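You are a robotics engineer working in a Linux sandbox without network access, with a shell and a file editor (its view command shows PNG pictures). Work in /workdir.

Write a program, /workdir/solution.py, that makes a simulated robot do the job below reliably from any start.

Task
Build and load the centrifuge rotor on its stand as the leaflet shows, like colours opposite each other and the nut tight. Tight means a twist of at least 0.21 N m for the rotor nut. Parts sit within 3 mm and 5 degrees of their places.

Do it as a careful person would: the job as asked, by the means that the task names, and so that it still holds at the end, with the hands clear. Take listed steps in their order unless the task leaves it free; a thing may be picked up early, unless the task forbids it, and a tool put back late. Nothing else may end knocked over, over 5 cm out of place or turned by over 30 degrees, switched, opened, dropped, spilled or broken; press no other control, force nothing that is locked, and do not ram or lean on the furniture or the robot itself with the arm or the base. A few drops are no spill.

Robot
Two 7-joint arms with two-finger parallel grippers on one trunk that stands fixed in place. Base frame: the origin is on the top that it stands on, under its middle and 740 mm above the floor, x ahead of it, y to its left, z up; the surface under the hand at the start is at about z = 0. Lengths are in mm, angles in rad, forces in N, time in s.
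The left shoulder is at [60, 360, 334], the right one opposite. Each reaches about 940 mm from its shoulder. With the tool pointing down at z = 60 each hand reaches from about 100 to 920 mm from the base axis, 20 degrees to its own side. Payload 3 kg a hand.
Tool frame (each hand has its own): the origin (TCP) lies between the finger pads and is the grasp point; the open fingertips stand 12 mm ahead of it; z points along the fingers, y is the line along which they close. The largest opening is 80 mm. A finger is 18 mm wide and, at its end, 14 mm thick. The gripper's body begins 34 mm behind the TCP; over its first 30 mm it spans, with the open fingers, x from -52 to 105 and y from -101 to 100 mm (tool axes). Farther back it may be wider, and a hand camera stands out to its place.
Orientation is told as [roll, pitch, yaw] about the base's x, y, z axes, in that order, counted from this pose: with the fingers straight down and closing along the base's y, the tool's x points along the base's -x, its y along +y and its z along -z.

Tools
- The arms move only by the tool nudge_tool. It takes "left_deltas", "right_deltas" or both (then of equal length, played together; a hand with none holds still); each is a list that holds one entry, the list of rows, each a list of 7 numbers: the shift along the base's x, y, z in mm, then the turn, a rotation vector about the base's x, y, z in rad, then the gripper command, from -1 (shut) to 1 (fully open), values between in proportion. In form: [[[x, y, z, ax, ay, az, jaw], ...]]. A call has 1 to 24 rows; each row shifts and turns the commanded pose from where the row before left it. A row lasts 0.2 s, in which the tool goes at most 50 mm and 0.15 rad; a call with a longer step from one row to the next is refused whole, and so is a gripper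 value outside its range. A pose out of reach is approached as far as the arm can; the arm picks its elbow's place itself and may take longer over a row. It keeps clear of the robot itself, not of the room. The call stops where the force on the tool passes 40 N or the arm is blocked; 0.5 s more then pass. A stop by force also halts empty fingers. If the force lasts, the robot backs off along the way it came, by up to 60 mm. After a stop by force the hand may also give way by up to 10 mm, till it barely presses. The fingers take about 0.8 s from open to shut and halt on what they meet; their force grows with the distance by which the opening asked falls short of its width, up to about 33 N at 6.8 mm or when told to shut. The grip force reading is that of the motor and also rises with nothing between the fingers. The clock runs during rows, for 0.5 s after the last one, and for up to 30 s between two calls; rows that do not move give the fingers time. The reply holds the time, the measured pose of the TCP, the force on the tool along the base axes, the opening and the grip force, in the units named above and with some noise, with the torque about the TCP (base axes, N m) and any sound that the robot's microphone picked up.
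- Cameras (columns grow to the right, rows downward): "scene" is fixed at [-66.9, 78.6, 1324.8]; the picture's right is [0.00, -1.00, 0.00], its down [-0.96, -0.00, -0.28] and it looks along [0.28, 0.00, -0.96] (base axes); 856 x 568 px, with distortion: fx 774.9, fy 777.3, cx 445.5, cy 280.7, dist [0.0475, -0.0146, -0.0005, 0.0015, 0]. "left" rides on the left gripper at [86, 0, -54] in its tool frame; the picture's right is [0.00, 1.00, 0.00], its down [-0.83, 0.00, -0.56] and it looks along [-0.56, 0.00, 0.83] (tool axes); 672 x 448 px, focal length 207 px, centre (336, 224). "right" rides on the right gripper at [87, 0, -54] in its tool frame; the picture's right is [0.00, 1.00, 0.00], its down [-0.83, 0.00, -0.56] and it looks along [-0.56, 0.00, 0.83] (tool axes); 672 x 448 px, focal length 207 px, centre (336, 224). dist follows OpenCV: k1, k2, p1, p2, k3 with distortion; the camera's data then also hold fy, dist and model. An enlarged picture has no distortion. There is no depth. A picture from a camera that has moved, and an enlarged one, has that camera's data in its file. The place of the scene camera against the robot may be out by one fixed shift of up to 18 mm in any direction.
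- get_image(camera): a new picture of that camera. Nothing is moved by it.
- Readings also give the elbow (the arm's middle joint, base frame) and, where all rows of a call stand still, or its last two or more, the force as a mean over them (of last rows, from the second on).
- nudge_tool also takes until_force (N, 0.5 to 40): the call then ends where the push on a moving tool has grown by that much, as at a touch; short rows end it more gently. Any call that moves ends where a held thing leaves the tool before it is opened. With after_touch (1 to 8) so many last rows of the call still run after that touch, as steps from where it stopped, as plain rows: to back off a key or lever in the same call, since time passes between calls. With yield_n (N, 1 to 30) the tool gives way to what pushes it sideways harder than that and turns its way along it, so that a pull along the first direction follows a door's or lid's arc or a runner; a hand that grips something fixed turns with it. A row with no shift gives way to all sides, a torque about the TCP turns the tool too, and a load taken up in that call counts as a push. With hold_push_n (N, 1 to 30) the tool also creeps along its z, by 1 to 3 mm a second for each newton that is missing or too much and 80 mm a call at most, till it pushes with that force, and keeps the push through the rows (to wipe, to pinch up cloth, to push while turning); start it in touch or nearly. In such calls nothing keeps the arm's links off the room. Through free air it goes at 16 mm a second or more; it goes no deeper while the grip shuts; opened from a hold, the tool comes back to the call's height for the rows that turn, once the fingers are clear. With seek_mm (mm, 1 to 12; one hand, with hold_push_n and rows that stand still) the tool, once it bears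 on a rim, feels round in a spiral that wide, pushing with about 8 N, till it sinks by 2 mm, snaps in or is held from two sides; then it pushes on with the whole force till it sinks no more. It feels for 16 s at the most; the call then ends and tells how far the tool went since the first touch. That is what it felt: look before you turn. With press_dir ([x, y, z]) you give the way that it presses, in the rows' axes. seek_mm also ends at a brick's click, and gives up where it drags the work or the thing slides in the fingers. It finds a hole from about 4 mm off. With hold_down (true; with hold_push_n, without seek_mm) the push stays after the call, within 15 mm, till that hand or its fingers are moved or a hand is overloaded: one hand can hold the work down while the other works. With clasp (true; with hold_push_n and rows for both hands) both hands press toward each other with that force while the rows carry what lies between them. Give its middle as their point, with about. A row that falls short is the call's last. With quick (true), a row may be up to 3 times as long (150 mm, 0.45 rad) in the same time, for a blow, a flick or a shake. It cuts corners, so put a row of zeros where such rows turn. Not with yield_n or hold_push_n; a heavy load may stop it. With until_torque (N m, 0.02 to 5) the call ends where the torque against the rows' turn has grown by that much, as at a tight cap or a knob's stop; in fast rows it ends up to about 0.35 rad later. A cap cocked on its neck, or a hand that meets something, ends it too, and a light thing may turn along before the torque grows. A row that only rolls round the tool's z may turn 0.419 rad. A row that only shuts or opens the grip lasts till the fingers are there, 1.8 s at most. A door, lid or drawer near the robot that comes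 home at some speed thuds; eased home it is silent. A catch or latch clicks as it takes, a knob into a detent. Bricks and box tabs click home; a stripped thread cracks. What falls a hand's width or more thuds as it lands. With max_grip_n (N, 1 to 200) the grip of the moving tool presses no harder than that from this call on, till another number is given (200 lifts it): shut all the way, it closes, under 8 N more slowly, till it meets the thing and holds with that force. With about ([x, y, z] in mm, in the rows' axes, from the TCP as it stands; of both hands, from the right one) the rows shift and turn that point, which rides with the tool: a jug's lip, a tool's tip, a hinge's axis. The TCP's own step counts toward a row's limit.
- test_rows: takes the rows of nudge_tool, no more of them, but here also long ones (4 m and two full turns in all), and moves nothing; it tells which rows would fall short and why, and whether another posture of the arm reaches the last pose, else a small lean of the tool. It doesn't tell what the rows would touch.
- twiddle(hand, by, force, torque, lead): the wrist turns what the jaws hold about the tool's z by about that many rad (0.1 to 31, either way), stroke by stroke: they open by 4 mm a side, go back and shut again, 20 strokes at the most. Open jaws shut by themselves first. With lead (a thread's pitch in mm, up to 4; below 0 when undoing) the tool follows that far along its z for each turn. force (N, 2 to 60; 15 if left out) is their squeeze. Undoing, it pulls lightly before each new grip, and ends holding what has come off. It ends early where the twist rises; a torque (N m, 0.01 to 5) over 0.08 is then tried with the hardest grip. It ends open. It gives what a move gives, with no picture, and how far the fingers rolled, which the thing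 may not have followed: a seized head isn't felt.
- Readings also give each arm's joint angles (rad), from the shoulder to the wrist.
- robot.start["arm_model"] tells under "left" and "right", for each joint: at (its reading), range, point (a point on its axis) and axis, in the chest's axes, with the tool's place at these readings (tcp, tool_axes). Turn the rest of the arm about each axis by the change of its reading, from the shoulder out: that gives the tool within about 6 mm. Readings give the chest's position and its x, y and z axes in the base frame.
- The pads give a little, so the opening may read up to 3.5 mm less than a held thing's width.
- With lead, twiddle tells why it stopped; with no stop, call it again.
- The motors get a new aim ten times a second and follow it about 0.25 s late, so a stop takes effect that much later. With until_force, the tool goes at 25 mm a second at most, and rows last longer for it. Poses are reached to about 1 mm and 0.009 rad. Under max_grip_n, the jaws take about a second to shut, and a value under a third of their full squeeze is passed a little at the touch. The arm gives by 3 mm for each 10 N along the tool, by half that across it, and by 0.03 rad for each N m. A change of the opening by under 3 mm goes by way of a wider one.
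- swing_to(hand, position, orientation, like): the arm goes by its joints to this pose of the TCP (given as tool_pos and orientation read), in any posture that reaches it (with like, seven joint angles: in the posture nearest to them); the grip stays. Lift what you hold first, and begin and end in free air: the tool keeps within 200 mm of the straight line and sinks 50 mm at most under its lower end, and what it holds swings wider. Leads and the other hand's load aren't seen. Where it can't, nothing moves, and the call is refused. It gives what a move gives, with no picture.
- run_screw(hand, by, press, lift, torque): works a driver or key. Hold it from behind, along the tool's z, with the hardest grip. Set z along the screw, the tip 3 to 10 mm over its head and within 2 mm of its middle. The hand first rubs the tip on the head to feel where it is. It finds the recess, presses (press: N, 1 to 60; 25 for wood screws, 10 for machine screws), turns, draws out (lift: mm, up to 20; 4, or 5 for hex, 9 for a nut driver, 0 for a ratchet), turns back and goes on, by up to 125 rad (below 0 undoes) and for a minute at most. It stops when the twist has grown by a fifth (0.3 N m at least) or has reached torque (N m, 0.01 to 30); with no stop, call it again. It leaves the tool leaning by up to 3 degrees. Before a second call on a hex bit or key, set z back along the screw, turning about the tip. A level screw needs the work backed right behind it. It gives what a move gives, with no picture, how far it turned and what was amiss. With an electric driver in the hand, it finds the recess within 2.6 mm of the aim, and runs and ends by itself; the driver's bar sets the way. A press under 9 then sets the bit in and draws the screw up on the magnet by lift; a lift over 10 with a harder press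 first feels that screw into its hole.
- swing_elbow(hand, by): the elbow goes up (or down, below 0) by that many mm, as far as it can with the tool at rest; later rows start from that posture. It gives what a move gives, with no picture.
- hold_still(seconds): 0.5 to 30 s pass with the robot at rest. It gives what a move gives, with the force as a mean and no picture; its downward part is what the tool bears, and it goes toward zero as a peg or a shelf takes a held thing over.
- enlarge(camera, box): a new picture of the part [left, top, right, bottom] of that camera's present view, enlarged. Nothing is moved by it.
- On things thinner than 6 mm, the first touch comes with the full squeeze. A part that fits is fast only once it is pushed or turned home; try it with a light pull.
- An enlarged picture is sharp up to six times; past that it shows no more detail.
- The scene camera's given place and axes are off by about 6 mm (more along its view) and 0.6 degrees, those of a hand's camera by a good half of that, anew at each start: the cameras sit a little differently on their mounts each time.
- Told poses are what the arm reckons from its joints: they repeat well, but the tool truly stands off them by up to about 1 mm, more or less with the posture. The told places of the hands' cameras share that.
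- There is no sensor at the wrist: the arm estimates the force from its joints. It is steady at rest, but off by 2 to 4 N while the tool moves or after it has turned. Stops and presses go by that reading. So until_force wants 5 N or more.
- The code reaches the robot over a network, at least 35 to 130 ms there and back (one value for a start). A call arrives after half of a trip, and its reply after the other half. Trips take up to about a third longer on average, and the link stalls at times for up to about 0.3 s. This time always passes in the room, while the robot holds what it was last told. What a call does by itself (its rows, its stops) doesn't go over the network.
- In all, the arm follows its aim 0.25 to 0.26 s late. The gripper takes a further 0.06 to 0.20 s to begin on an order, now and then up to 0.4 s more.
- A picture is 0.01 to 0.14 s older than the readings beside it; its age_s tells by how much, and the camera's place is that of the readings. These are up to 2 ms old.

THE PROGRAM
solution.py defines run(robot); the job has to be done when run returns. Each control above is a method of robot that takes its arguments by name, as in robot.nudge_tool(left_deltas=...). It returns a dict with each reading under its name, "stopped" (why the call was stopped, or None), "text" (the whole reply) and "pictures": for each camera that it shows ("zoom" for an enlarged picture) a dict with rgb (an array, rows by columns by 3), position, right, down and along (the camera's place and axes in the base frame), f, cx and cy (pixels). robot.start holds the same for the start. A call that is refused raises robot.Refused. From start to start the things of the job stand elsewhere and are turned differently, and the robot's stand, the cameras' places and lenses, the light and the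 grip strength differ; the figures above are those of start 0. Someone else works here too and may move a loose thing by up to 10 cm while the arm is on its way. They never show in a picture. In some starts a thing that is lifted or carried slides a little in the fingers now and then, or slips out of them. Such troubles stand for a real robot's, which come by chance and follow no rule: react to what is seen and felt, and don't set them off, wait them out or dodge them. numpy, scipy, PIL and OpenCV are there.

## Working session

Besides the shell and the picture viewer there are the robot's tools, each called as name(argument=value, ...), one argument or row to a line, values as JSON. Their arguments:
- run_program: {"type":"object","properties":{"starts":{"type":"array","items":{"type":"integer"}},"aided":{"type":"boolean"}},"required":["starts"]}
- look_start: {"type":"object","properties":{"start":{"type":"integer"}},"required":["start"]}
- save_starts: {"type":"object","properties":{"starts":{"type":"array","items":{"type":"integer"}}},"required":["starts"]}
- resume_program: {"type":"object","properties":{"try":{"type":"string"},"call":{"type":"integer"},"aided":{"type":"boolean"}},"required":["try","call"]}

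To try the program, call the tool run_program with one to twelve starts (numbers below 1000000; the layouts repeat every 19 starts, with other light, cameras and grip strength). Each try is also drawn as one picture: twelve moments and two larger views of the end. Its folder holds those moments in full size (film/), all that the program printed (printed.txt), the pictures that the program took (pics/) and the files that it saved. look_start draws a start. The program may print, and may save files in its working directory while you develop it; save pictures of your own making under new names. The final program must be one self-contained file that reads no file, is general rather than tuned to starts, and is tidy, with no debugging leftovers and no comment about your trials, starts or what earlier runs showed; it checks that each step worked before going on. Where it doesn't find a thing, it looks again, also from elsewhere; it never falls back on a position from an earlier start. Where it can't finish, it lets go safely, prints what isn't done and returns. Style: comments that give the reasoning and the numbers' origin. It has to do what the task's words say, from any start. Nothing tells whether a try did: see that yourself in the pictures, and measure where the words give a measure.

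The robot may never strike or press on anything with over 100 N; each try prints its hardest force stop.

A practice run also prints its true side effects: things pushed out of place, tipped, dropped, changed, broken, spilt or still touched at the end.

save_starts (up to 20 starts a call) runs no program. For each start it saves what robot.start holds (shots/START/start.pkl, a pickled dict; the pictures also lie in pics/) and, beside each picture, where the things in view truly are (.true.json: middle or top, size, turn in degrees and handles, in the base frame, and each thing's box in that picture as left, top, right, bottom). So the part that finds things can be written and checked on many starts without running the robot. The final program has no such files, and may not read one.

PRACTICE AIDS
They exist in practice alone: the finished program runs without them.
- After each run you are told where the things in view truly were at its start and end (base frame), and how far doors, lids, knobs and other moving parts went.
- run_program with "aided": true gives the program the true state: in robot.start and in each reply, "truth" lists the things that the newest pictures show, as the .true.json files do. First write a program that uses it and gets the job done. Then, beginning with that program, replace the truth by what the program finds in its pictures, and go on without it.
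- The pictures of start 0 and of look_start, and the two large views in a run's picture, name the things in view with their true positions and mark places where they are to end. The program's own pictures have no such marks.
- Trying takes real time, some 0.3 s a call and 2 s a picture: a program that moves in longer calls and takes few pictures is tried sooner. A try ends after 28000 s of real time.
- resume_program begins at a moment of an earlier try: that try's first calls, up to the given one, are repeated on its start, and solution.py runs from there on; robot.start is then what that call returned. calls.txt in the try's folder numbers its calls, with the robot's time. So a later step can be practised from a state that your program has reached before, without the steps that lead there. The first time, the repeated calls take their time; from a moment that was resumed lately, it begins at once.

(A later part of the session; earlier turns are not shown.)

View /tmp/slips.png

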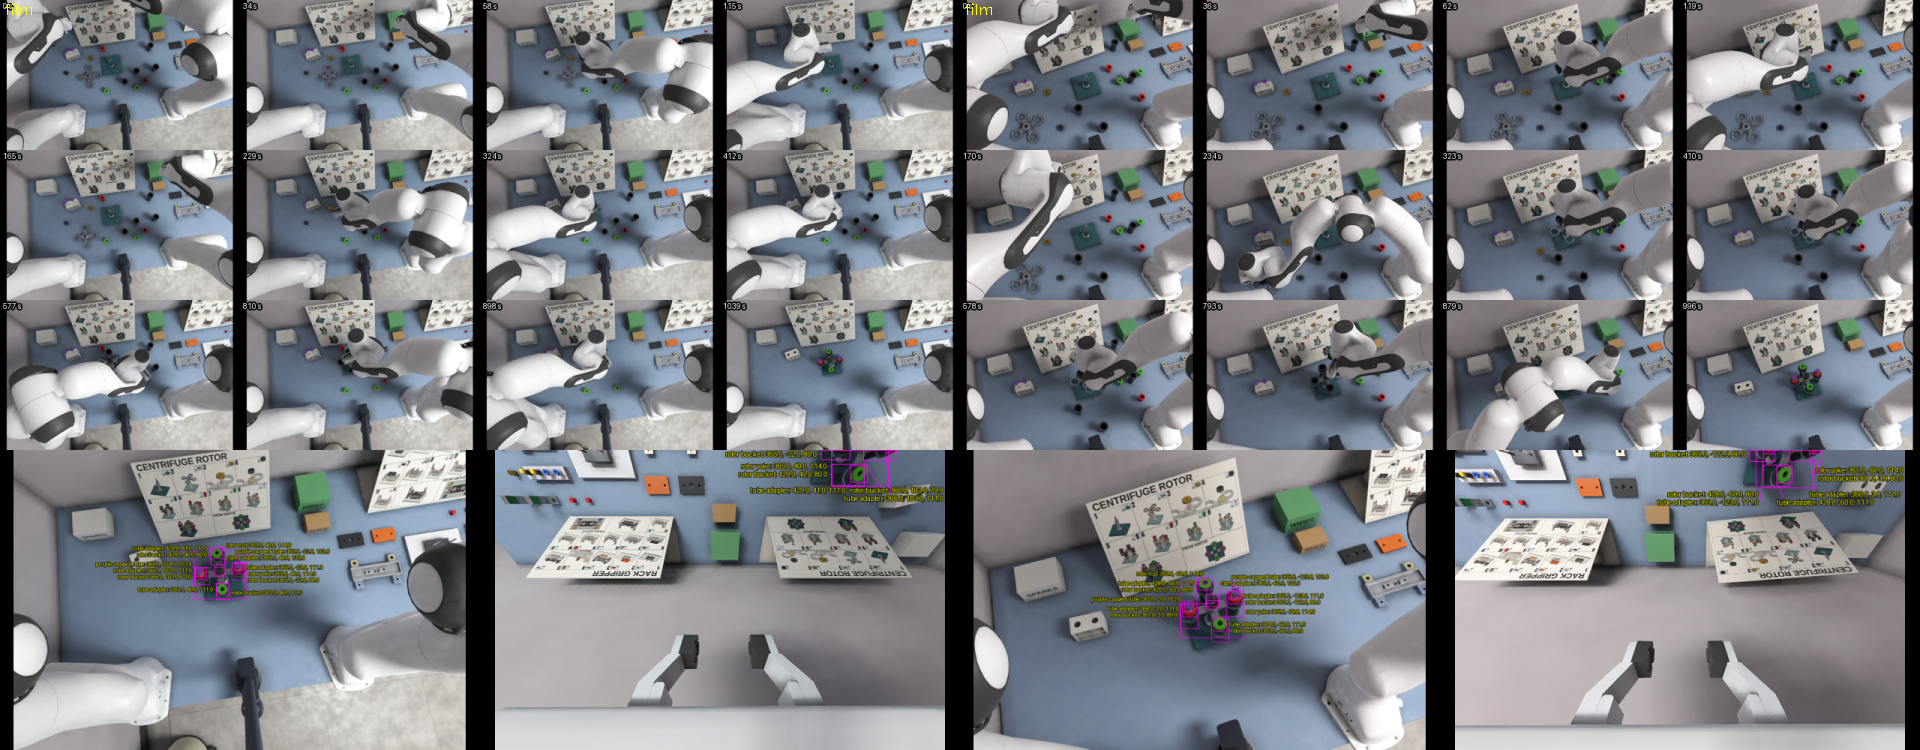

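run_program(
  starts=[152,153,154,155,159,164,167,168,181,187],
)

```text
start 152: the program ran to its end; ended at 842 s after 530 calls; force stops 0; side effects: none; picture: runs/063_start152/film.png
truly, at the start (base frame, mm): rotor yoke middle [301.0, 298.0, 14.0], turned -114.0 degrees; clamp washer middle [525.0, 400.0, 4.0], turned -90.0 degrees; rotor bucket middle [402.0, -32.0, 43.0], turned -156.0 degrees; tube adapter middle [284.0, -57.0, 23.0], turned 170.0 degrees; rotor bucket middle [436.0, -188.0, 43.0], turned 171.0 degrees; tube adapter middle [158.0, -174.0, 23.0], turned -143.0 degrees; rotor bucket middle [520.0, -189.0, 43.0], turned -103.0 degrees; tube adapter middle [492.0, 8.0, 23.0], turned -15.0 degrees; rotor bucket middle [129.0, -61.0, 43.0], turned -133.0 degrees; tube adapter middle [250.0, 15.0, 23.0], turned 54.0 degrees; purple-capped tube middle [481.0, 286.0, 64.0], turned -74.0 degrees; purple-capped tube middle [468.0, 332.0, 64.0], turned -74.0 degrees; rotor nut middle [476.0, 180.0, 8.0], turned 93.0 degrees; tube stand middle [475.0, 309.0, 33.0], turned -74.0 degrees; leaflet middle [638.0, 100.0, 133.0], turned -92.0 degrees; carton of spares middle [645.0, 540.0, 30.0], turned -90.0 degrees
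truly, at the end (base frame, mm): rotor yoke middle [365.0, 90.0, 114.0], turned -90.0 degrees; clamp washer middle [365.0, 90.0, 132.0], turned -45.0 degrees; rotor bucket middle [428.0, 91.0, 80.0], turned -165.0 degrees; tube adapter middle [366.0, 28.0, 111.0], turned 146.0 degrees; rotor bucket middle [302.0, 91.0, 80.0], turned -174.0 degrees; tube adapter middle [302.0, 91.0, 111.0], turned -87.0 degrees; rotor bucket middle [367.0, 28.0, 80.0], turned -88.0 degrees; tube adapter middle [365.0, 154.0, 111.0], turned -90.0 degrees; rotor bucket middle [366.0, 154.0, 80.0], turned 62.0 degrees; tube adapter middle [429.0, 91.0, 111.0], turned 69.0 degrees; purple-capped tube middle [364.0, 154.0, 103.0], turned -104.0 degrees; purple-capped tube middle [365.0, 27.0, 103.0], turned -119.0 degrees; rotor nut middle [365.0, 90.0, 144.0], turned 144.0 degrees
Setback at the bucket: things have been moved near the bucket.
The rotor is built and loaded, and its nut is tight.

start 153: the program ran to its end; ended at 910 s after 563 calls; force stops 0; side effects: none; picture: runs/063_start153/film.png
truly, at the start (base frame, mm): rotor yoke middle [314.0, 179.0, 14.0], turned -90.0 degrees; clamp washer middle [90.0, 62.0, 4.0], turned 144.0 degrees; rotor bucket middle [403.0, -148.0, 43.0], turned -173.0 degrees; tube adapter middle [9.0, -133.0, 23.0], turned 106.0 degrees; rotor bucket middle [164.0, -4.0, 43.0], turned 175.0 degrees; tube adapter middle [96.0, -159.0, 23.0], turned 128.0 degrees; rotor bucket middle [324.0, -205.0, 43.0], turned -144.0 degrees; tube adapter middle [261.0, -273.0, 23.0], turned -15.0 degrees; rotor bucket middle [194.0, -181.0, 43.0], turned -155.0 degrees; tube adapter middle [304.0, -344.0, 23.0], turned -126.0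 degrees; purple-capped tube middle [383.0, 298.0, 64.0], turned -103.0 degrees; purple-capped tube middle [394.0, 345.0, 64.0], turned -103.0 degrees; rotor nut middle [106.0, 199.0, 8.0], turned -96.0 degrees; leaflet middle [578.0, -24.0, 133.0], turned -92.0 degrees; carton of wipes middle [595.0, -390.0, 38.0], turned -90.0 degrees; carton of seals middle [480.0, -395.0, 20.0], turned -90.0 degrees
truly, at the end (base frame, mm): rotor yoke middle [315.0, -11.0, 114.0], turned -90.0 degrees; clamp washer middle [315.0, -10.0, 132.0], turned 117.0 degrees; rotor bucket middle [378.0, -10.0, 80.0], turned -143.0 degrees; tube adapter middle [315.0, -73.0, 111.0], turned -164.0 degrees; rotor bucket middle [315.0, 53.0, 80.0], turned -170.0 degrees; tube adapter middle [378.0, -11.0, 111.0], turned -157.0 degrees; rotor bucket middle [315.0, -73.0, 80.0], turned -143.0 degrees; tube adapter middle [315.0, 53.0, 111.0], turned 61.0 degrees; rotor bucket middle [251.0, -10.0, 79.0], turned -124.0 degrees; tube adapter middle [250.0, -10.0, 111.0], turned -82.0 degrees; purple-capped tube middle [316.0, 53.0, 103.0], turned -103.0 degrees; purple-capped tube middle [316.0, -74.0, 103.0], turned -118.0 degrees; rotor nut middle [315.0, -10.0, 144.0], turned -97.0 degrees
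The rotor is built and loaded, and its nut is tight.

start 154: the program ran to its end; ended at 794 s after 497 calls; force stops 0; side effects: none; picture: runs/063_start154/film.png
truly, at the start (base frame, mm): rotor yoke middle [364.0, 285.0, 14.0], turned -93.0 degrees; clamp washer middle [208.0, 220.0, 4.0], turned 56.0 degrees; rotor bucket middle [220.0, 54.0, 43.0], turned -122.0 degrees; tube adapter middle [182.0, -93.0, 23.0], turned 56.0 degrees; rotor bucket middle [174.0, -183.0, 43.0], turned 119.0 degrees; tube adapter middle [433.0, -205.0, 23.0], turned 89.0 degrees; rotor bucket middle [298.0, -297.0, 43.0], turned 118.0 degrees; tube adapter middle [472.0, -136.0, 23.0], turned 107.0 degrees; rotor bucket middle [356.0, -159.0, 43.0], turned -98.0 degrees; tube adapter middle [318.0, -88.0, 23.0], turned -83.0 degrees; purple-capped tube middle [420.0, 412.0, 64.0], turned -95.0 degrees; purple-capped tube middle [423.0, 460.0, 64.0], turned -95.0 degrees; rotor nut middle [287.0, 419.0, 8.0], turned 34.0 degrees; leaflet middle [616.0, 99.0, 133.0], turned -92.0 degrees; carton of wipes middle [645.0, -290.0, 38.0], turned -90.0 degrees; carton of seals middle [530.0, -295.0, 20.0], turned -90.0 degrees
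truly, at the end (base frame, mm): rotor yoke middle [364.0, 91.0, 114.0], turned -92.0 degrees; clamp washer middle [364.0, 91.0, 132.0], turned 12.0 degrees; rotor bucket middle [426.0, 89.0, 80.0], turned -139.0 degrees; tube adapter middle [362.0, 27.0, 111.0], turned 99.0 degrees; rotor bucket middle [301.0, 92.0, 80.0], turned 161.0 degrees; tube adapter middle [302.0, 92.0, 111.0], turned 101.0 degrees; rotor bucket middle [362.0, 27.0, 80.0], turned 131.0 degrees; tube adapter middle [367.0, 154.0, 111.0], turned 134.0 degrees; rotor bucket middle [367.0, 154.0, 80.0], turned -84.0 degrees; tube adapter middle [427.0, 89.0, 111.0], turned -55.0 degrees; purple-capped tube middle [367.0, 153.0, 103.0], turned 173.0 degrees; purple-capped tube middle [362.0, 27.0, 103.0], turned -157.0 degrees; rotor nut middle [364.0, 90.0, 144.0], turned 177.0 degrees
The rotor is built and loaded, and its nut is tight.

start 155: the program ran to its end; ended at 835 s after 514 calls; force stops 0; side effects: none; picture: runs/063_start155/film.png
truly, at the start (base frame, mm): rotor yoke middle [329.0, 177.0, 14.0], turned -92.0 degrees; clamp washer middle [320.0, 381.0, 4.0], turned -27.0 degrees; rotor bucket middle [462.0, -155.0, 43.0], turned 177.0 degrees; tube adapter middle [472.0, -2.0, 23.0], turned -106.0 degrees; rotor bucket middle [373.0, -178.0, 43.0], turned -155.0 degrees; tube adapter middle [256.0, -100.0, 23.0], turned -93.0 degrees; rotor bucket middle [371.0, -427.0, 43.0], turned 42.0 degrees; tube adapter middle [185.0, 37.0, 23.0], turned 153.0 degrees; rotor bucket middle [305.0, -291.0, 43.0], turned -124.0 degrees; tube adapter middle [113.0, -56.0, 23.0], turned -9.0 degrees; purple-capped tube middle [478.0, 264.0, 64.0], turned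 -76.0 degrees; purple-capped tube middle [467.0, 311.0, 64.0], turned -76.0 degrees; rotor nut middle [98.0, 170.0, 8.0], turned -102.0 degrees; carton of wipes middle [645.0, -390.0, 38.0], turned -90.0 degrees; carton of seals middle [530.0, -395.0, 20.0], turned -90.0 degrees; leaflet middle [615.0, -59.0, 133.0], turned -90.0 degrees
truly, at the end (base frame, mm): rotor yoke middle [365.0, -10.0, 114.0], turned -90.0 degrees; clamp washer middle [365.0, -10.0, 132.0], turned -59.0 degrees; rotor bucket middle [429.0, -11.0, 80.0], turned -149.0 degrees; tube adapter middle [366.0, -73.0, 111.0], turned -135.0 degrees; rotor bucket middle [366.0, 52.0, 80.0], turned -154.0 degrees; tube adapter middle [429.0, -11.0, 111.0], turned -168.0 degrees; rotor bucket middle [365.0, -73.0, 80.0], turned 102.0 degrees; tube adapter middle [366.0, 53.0, 111.0], turned 152.0 degrees; rotor bucket middle [303.0, -11.0, 80.0], turned -91.0 degrees; tube adapter middle [304.0, -11.0, 111.0], turned 125.0 degrees; purple-capped tube middle [365.0, 54.0, 103.0], turned -92.0 degrees; purple-capped tube middle [365.0, -74.0, 103.0], turned -137.0 degrees; rotor nut middle [365.0, -10.0, 144.0], turned -86.0 degrees
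The rotor is built and loaded, and its nut is tight.

start 159: the program ran to its end; ended at 886 s after 570 calls; force stops 0; side effects: none; picture: runs/063_start159/film.png
truly, at the start (base frame, mm): rotor yoke middle [345.0, 291.0, 14.0], turned 176.0 degrees; clamp washer middle [104.0, 165.0, 4.0], turned 165.0 degrees; rotor bucket middle [480.0, -89.0, 43.0], turned -21.0 degrees; tube adapter middle [274.0, -263.0, 23.0], turned -134.0 degrees; rotor bucket middle [354.0, -366.0, 43.0], turned -49.0 degrees; tube adapter middle [202.0, 34.0, 23.0], turned -111.0 degrees; rotor bucket middle [151.0, -243.0, 43.0], turned 74.0 degrees; tube adapter middle [433.0, -331.0, 23.0], turned 72.0 degrees; rotor bucket middle [290.0, -188.0, 43.0], turned 137.0 degrees; tube adapter middle [417.0, -260.0, 23.0], turned -9.0 degrees; purple-capped tube middle [479.0, 277.0, 64.0], turned -92.0 degrees; purple-capped tube middle [481.0, 325.0, 64.0], turned -92.0 degrees; rotor nut middle [546.0, 244.0, 8.0], turned -121.0 degrees; leaflet middle [641.0, -23.0, 133.0], turned -92.0 degrees; carton of wipes middle [645.0, -390.0, 38.0], turned -90.0 degrees; tube stand middle [480.0, 301.0, 33.0], turned -92.0 degrees
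truly, at the end (base frame, mm): rotor yoke middle [365.0, -10.0, 114.0], turned 179.0 degrees; clamp washer middle [365.0, -10.0, 132.0], turned -93.0 degrees; rotor bucket middle [428.0, -11.0, 80.0], turned -112.0 degrees; tube adapter middle [366.0, 53.0, 111.0], turned -90.0 degrees; rotor bucket middle [365.0, -74.0, 80.0], turned -35.0 degrees; tube adapter middle [428.0, -11.0, 111.0], turned -92.0 degrees; rotor bucket middle [303.0, -9.0, 79.0], turned 148.0 degrees; tube adapter middle [365.0, -74.0, 111.0], turned 147.0 degrees; rotor bucket middle [366.0, 53.0, 79.0], turned 151.0 degrees; tube adapter middle [303.0, -9.0, 111.0], turned 5.0 degrees; purple-capped tube middle [366.0, 53.0, 103.0], turned -93.0 degrees; purple-capped tube middle [366.0, -73.0, 103.0], turned -152.0 degrees; rotor nut middle [365.0, -10.0, 144.0], turned 79.0 degrees
Setback at the washer: things have been moved near the washer.
The rotor is built and loaded, and its nut is tight.

start 164: the program ran to its end; ended at 882 s after 572 calls; force stops 0; side effects: none; picture: runs/063_start164/film.png
truly, at the start (base frame, mm): rotor yoke middle [237.0, 309.0, 14.0], turned -162.0 degrees; clamp washer middle [399.0, 167.0, 4.0], turned 157.0 degrees; rotor bucket middle [104.0, -65.0, 43.0], turned -100.0 degrees; tube adapter middle [420.0, -222.0, 23.0], turned -137.0 degrees; rotor bucket middle [229.0, 28.0, 43.0], turned -90.0 degrees; tube adapter middle [322.0, -249.0, 23.0], turned 126.0 degrees; rotor bucket middle [553.0, -305.0, 43.0], turned -119.0 degrees; tube adapter middle [194.0, -326.0, 23.0], turned 100.0 degrees; rotor bucket middle [314.0, -317.0, 43.0], turned -85.0 degrees; tube adapter middle [339.0, -383.0, 23.0], turned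 -20.0 degrees; purple-capped tube middle [445.0, 254.0, 64.0], turned -93.0 degrees; purple-capped tube middle [448.0, 302.0, 64.0], turned -93.0 degrees; rotor nut middle [177.0, 141.0, 8.0], turned -178.0 degrees; carton of seals middle [530.0, -445.0, 20.0], turned -90.0 degrees; carton of wipes middle [645.0, -440.0, 38.0], turned -90.0 degrees; leaflet middle [634.0, -32.0, 133.0], turned -85.0 degrees
truly, at the end (base frame, mm): rotor yoke middle [365.0, -60.0, 114.0], turned 90.0 degrees; clamp washer middle [365.0, -59.0, 132.0], turned 154.0 degrees; rotor bucket middle [365.0, 3.0, 80.0], turned -145.0 degrees; tube adapter middle [365.0, 3.0, 111.0], turned -168.0 degrees; rotor bucket middle [429.0, -59.0, 80.0], turned -120.0 degrees; tube adapter middle [429.0, -60.0, 111.0], turned 141.0 degrees; rotor bucket middle [366.0, -122.0, 80.0], turned -73.0 degrees; tube adapter middle [366.0, -122.0, 111.0], turned 25.0 degrees; rotor bucket middle [303.0, -60.0, 80.0], turned -56.0 degrees; tube adapter middle [303.0, -61.0, 111.0], turned 10.0 degrees; purple-capped tube middle [366.0, 4.0, 103.0], turned -109.0 degrees; purple-capped tube middle [366.0, -122.0, 103.0], turned -123.0 degrees; rotor nut middle [365.0, -60.0, 144.0], turned -148.0 degrees
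The rotor is built and loaded, and its nut is tight.

start 167: the program ran to its end; ended at 819 s after 514 calls; force stops 0; side effects: none; picture: runs/063_start167/film.png
truly, at the start (base frame, mm): rotor yoke middle [305.0, 163.0, 14.0], turned -90.0 degrees; clamp washer middle [86.0, 16.0, 4.0], turned 13.0 degrees; rotor bucket middle [80.0, -135.0, 43.0], turned 157.0 degrees; tube adapter middle [268.0, -167.0, 23.0], turned -161.0 degrees; rotor bucket middle [268.0, -382.0, 43.0], turned -124.0 degrees; tube adapter middle [159.0, -83.0, 23.0], turned 38.0 degrees; rotor bucket middle [364.0, -169.0, 43.0], turned -142.0 degrees; tube adapter middle [312.0, -274.0, 23.0], turned -161.0 degrees; rotor bucket middle [495.0, -237.0, 43.0], turned -86.0 degrees; tube adapter middle [202.0, -224.0, 23.0], turned -42.0 degrees; purple-capped tube middle [392.0, 294.0, 64.0], turned -98.0 degrees; purple-capped tube middle [398.0, 342.0, 64.0], turned -98.0 degrees; rotor nut middle [138.0, 118.0, 8.0], turned 125.0 degrees; leaflet middle [579.0, 34.0, 133.0], turned -90.0 degrees; carton of wipes middle [595.0, -390.0, 38.0], turned -90.0 degrees; carton of seals middle [480.0, -395.0, 20.0], turned -90.0 degrees
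truly, at the end (base frame, mm): rotor yoke middle [314.0, -10.0, 114.0], turned -90.0 degrees; clamp washer middle [314.0, -10.0, 132.0], turned 27.0 degrees; rotor bucket middle [314.0, 53.0, 79.0], turned -97.0 degrees; tube adapter middle [314.0, 53.0, 111.0], turned -130.0 degrees; rotor bucket middle [314.0, -73.0, 80.0], turned -4.0 degrees; tube adapter middle [377.0, -11.0, 111.0], turned -180.0 degrees; rotor bucket middle [377.0, -11.0, 80.0], turned -157.0 degrees; tube adapter middle [315.0, -73.0, 111.0], turned -146.0 degrees; rotor bucket middle [252.0, -10.0, 79.0], turned -56.0 degrees; tube adapter middle [251.0, -10.0, 111.0], turned 27.0 degrees; purple-capped tube middle [315.0, 53.0, 103.0], turned -98.0 degrees; purple-capped tube middle [315.0, -72.0, 103.0], turned -113.0 degrees; rotor nut middle [315.0, -10.0, 144.0], turned 112.0 degrees
The rotor is built and loaded, and its nut is tight.

start 168: the program ran to its end; ended at 816 s after 515 calls; force stops 0; side effects: none; picture: runs/063_start168/film.png
truly, at the start (base frame, mm): rotor yoke middle [302.0, 271.0, 14.0], turned -86.0 degrees; clamp washer middle [130.0, 237.0, 4.0], turned -59.0 degrees; rotor bucket middle [445.0, 175.0, 43.0], turned -23.0 degrees; tube adapter middle [363.0, -126.0, 23.0], turned 7.0 degrees; rotor bucket middle [305.0, -44.0, 43.0], turned 63.0 degrees; tube adapter middle [120.0, 104.0, 23.0], turned 1.0 degrees; rotor bucket middle [173.0, -15.0, 43.0], turned -26.0 degrees; tube adapter middle [90.0, -45.0, 23.0], turned -66.0 degrees; rotor bucket middle [274.0, -265.0, 43.0], turned -20.0 degrees; tube adapter middle [26.0, -126.0, 23.0], turned -143.0 degrees; purple-capped tube middle [519.0, 327.0, 64.0], turned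 -117.0 degrees; purple-capped tube middle [541.0, 370.0, 64.0], turned -117.0 degrees; rotor nut middle [448.0, 432.0, 8.0], turned 88.0 degrees; leaflet middle [595.0, 69.0, 133.0], turned -88.0 degrees; tube stand middle [530.0, 348.0, 33.0], turned -117.0 degrees; carton of spares middle [595.0, 540.0, 30.0], turned -90.0 degrees
truly, at the end (base frame, mm): rotor yoke middle [315.0, 90.0, 114.0], turned -91.0 degrees; clamp washer middle [316.0, 90.0, 132.0], turned -23.0 degrees; rotor bucket middle [379.0, 89.0, 80.0], turned 51.0 degrees; tube adapter middle [316.0, 153.0, 111.0], turned 22.0 degrees; rotor bucket middle [317.0, 153.0, 80.0], turned 77.0 degrees; tube adapter middle [379.0, 89.0, 111.0], turned -152.0 degrees; rotor bucket middle [252.0, 92.0, 79.0], turned -41.0 degrees; tube adapter middle [315.0, 27.0, 111.0], turned -81.0 degrees; rotor bucket middle [315.0, 27.0, 80.0], turned 15.0 degrees; tube adapter middle [252.0, 93.0, 111.0], turned 143.0 degrees; purple-capped tube middle [315.0, 153.0, 103.0], turned -88.0 degrees; purple-capped tube middle [315.0, 27.0, 103.0], turned -147.0 degrees; rotor nut middle [315.0, 90.0, 144.0], turned 22.0 degrees
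The rotor is built and loaded, and its nut is tight.

start 181: the program ran to its end; ended at 834 s after 533 calls; force stops 0; side effects: none; picture: runs/063_start181/film.png
truly, at the start (base frame, mm): rotor yoke middle [350.0, 304.0, 14.0], turned -89.0 degrees; clamp washer middle [197.0, 437.0, 4.0], turned -4.0 degrees; rotor bucket middle [377.0, -56.0, 43.0], turned -37.0 degrees; tube adapter middle [480.0, 114.0, 23.0], turned -33.0 degrees; rotor bucket middle [199.0, -135.0, 43.0], turned 141.0 degrees; tube adapter middle [434.0, -136.0, 23.0], turned 88.0 degrees; rotor bucket middle [487.0, -195.0, 43.0], turned -4.0 degrees; tube adapter middle [230.0, -53.0, 23.0], turned 165.0 degrees; rotor bucket middle [276.0, -223.0, 43.0], turned 7.0 degrees; tube adapter middle [224.0, 70.0, 23.0], turned -19.0 degrees; purple-capped tube middle [498.0, 383.0, 64.0], turned -81.0 degrees; purple-capped tube middle [491.0, 431.0, 64.0], turned -81.0 degrees; rotor nut middle [205.0, 215.0, 8.0], turned 164.0 degrees; tube stand middle [494.0, 407.0, 33.0], turned -81.0 degrees; leaflet middle [644.0, 95.0, 133.0], turned -89.0 degrees; carton of spares middle [645.0, 540.0, 30.0], turned -90.0 degrees
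truly, at the end (base frame, mm): rotor yoke middle [365.0, 90.0, 114.0], turned -90.0 degrees; clamp washer middle [365.0, 90.0, 132.0], turned -95.0 degrees; rotor bucket middle [429.0, 90.0, 80.0], turned -53.0 degrees; tube adapter middle [365.0, 26.0, 111.0], turned 11.0 degrees; rotor bucket middle [366.0, 153.0, 80.0], turned 171.0 degrees; tube adapter middle [303.0, 90.0, 111.0], turned 103.0 degrees; rotor bucket middle [366.0, 26.0, 80.0], turned -4.0 degrees; tube adapter middle [365.0, 153.0, 111.0], turned -164.0 degrees; rotor bucket middle [303.0, 90.0, 80.0], turned 36.0 degrees; tube adapter middle [430.0, 90.0, 111.0], turned -20.0 degrees; purple-capped tube middle [364.0, 154.0, 103.0], turned -51.0 degrees; purple-capped tube middle [365.0, 27.0, 103.0], turned -141.0 degrees; rotor nut middle [365.0, 90.0, 144.0], turned 154.0 degrees
The rotor is built and loaded, and its nut is tight.

start 187: the program ran to its end; ended at 801 s after 523 calls; force stops 0; side effects: none; picture: runs/063_start187/film.png
truly, at the start (base frame, mm): rotor yoke middle [302.0, 271.0, 14.0], turned -86.0 degrees; clamp washer middle [130.0, 237.0, 4.0], turned -59.0 degrees; rotor bucket middle [445.0, 175.0, 43.0], turned -23.0 degrees; tube adapter middle [363.0, -126.0, 23.0], turned 7.0 degrees; rotor bucket middle [305.0, -44.0, 43.0], turned 63.0 degrees; tube adapter middle [120.0, 104.0, 23.0], turned 1.0 degrees; rotor bucket middle [173.0, -15.0, 43.0], turned -26.0 degrees; tube adapter middle [90.0, -45.0, 23.0], turned -66.0 degrees; rotor bucket middle [274.0, -265.0, 43.0], turned -20.0 degrees; tube adapter middle [26.0, -126.0, 23.0], turned -143.0 degrees; purple-capped tube middle [519.0, 327.0, 64.0], turned -117.0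 degrees; purple-capped tube middle [541.0, 370.0, 64.0], turned -117.0 degrees; rotor nut middle [448.0, 432.0, 8.0], turned 88.0 degrees; leaflet middle [595.0, 69.0, 133.0], turned -88.0 degrees; tube stand middle [530.0, 348.0, 33.0], turned -117.0 degrees; carton of spares middle [595.0, 540.0, 30.0], turned -90.0 degrees
truly, at the end (base frame, mm): rotor yoke middle [314.0, 90.0, 114.0], turned -90.0 degrees; clamp washer middle [314.0, 90.0, 132.0], turned -45.0 degrees; rotor bucket middle [378.0, 89.0, 80.0], turned 52.0 degrees; tube adapter middle [315.0, 152.0, 111.0], turned 22.0 degrees; rotor bucket middle [315.0, 152.0, 80.0], turned 78.0 degrees; tube adapter middle [379.0, 89.0, 111.0], turned -165.0 degrees; rotor bucket middle [252.0, 90.0, 79.0], turned -41.0 degrees; tube adapter middle [316.0, 26.0, 111.0], turned -97.0 degrees; rotor bucket middle [315.0, 26.0, 80.0], turned 10.0 degrees; tube adapter middle [252.0, 90.0, 111.0], turned 143.0 degrees; purple-capped tube middle [315.0, 152.0, 103.0], turned -87.0 degrees; purple-capped tube middle [316.0, 27.0, 103.0], turned -162.0 degrees; rotor nut middle [315.0, 90.0, 144.0], turned 29.0 degrees
The rotor is built and loaded, and its nut is tight.
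```

```bash
cd /workdir && md5sum solution.py runs/063_start152/solution.py && cat > /tmp/end.py <<'EOF'
import numpy as np, cv2, glob
# true end places as reported: yoke (x,y,turn), washer, nut, 4 buckets, 4 adapters, 2 tubes
E={152:((365,90,-90),[(365,90),(365,90),(428,91),(366,28),(302,91),(302,91),(367,28),(365,154),(366,154),(429,91),(364,154),(365,27)]),
153:((315,-11,-90),[(315,-10),(315,-10),(378,-10),(315,-73),(315,53),(378,-11),(315,-73),(315,53),(251,-10),(250,-10),(316,53),(316,-74)]),
154:((364,91,-92),[(364,91),(364,90),(426,89),(362,27),(301,92),(302,92),(362,27),(367,154),(367,154),(427,89),(367,153),(362,27)]),
155:((365,-10,-90),[(365,-10),(365,-10),(429,-11),(366,-73),(366,52),(429,-11),(365,-73),(366,53),(303,-11),(304,-11),(365,54),(365,-74)]),
159:((365,-10,179),[(365,-10),(365,-10),(428,-11),(366,53),(365,-74),(428,-11),(303,-9),(365,-74),(366,53),(303,-9),(366,53),(366,-73)]),
164:((365,-60,90),[(365,-59),(365,-60),(365,3),(365,3),(429,-59),(429,-60),(366,-122),(366,-122),(303,-60),(303,-61),(366,4),(366,-122)]),
167:((314,-10,-90),[(314,-10),(315,-10),(314,53),(314,53),(314,-73),(377,-11),(377,-11),(315,-73),(252,-10),(251,-10),(315,53),(315,-72)]),
168:((315,90,-91),[(316,90),(315,90),(379,89),(316,153),(317,153),(379,89),(252,92),(315,27),(315,27),(252,93),(315,153),(315,27)]),
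181:((365,90,-90),[(365,90),(365,90),(429,90),(365,26),(366,153),(303,90),(366,26),(365,153),(303,90),(430,90),(364,154),(365,27)]),
187:((314,90,-90),[(314,90),(315,90),(378,89),(315,152),(315,152),(379,89),(252,90),(316,26),(315,26),(252,90),(315,152),(316,27)])}
for s,((x,y,t),P) in E.items():
    a=np.radians(t+90*np.arange(4)); seats=np.vstack([[x,y],np.c_[x+63*np.cos(a),y+63*np.sin(a)]])
    print(s,'worst %.1f mm'%np.linalg.norm(np.array(P)[:,None]-seats,axis=-1).min(1).max())
T=[]
for s in E:
    im=cv2.imread(sorted(glob.glob('/workdir/runs/063_start%d/film/*'%s))[-1]); h=cv2.cvtColor(im,cv2.COLOR_BGR2HSV)
    m=((h[...,0]<6)|(h[...,0]>172))&(h[...,1]>150)&(h[...,2]>70); m[:,int(im.shape[1]*.72):]=0; v,u=np.nonzero(m); cu,cv_=int(u.mean()),int(v.mean())
    c=cv2.resize(cv2.getRectSubPix(im,(150,150),(cu,cv_+10)),(330,330),interpolation=cv2.INTER_CUBIC); cv2.putText(c,str(s),(5,22),0,.8,(0,255,255),2); T.append(c)
cv2.imwrite('/tmp/ends.png',np.vstack([np.hstack(T[:5]),np.hstack(T[5:])]))
EOF
python3 /tmp/end.py; grep -nE "open\(|pickle|imwrite|imread|sleep" solution.py
```

```text
26c5231881de1e73a7bbc022d99276c4  solution.py
26c5231881de1e73a7bbc022d99276c4  runs/063_start152/solution.py
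152 worst 2.2 mm
153 worst 2.2 mm
154 worst 1.5 mm
155 worst 2.2 mm
159 worst 2.1 mm
164 worst 1.4 mm
167 worst 1.4 mm
168 worst 1.9 mm
181 worst 2.0 mm
187 worst 2.2 mm
```

View /tmp/ends.png

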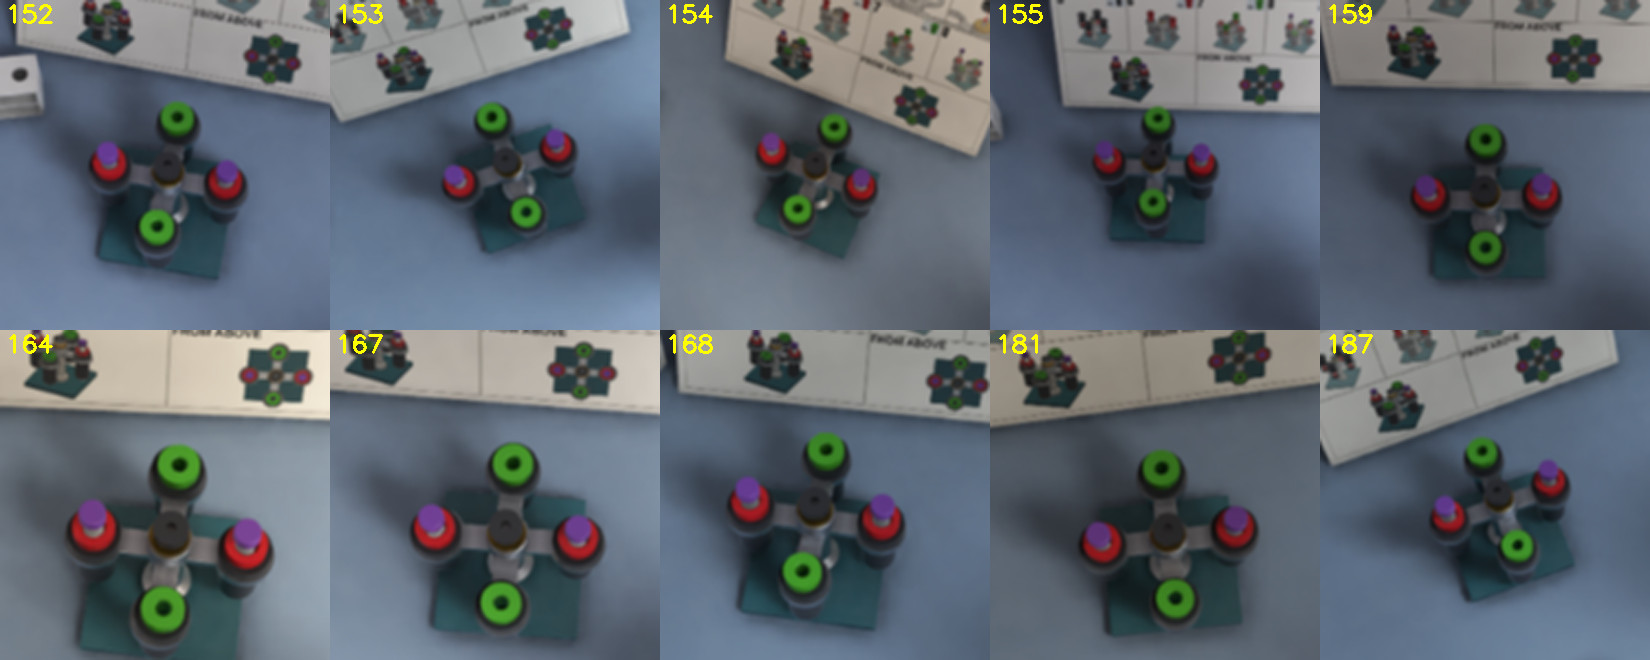

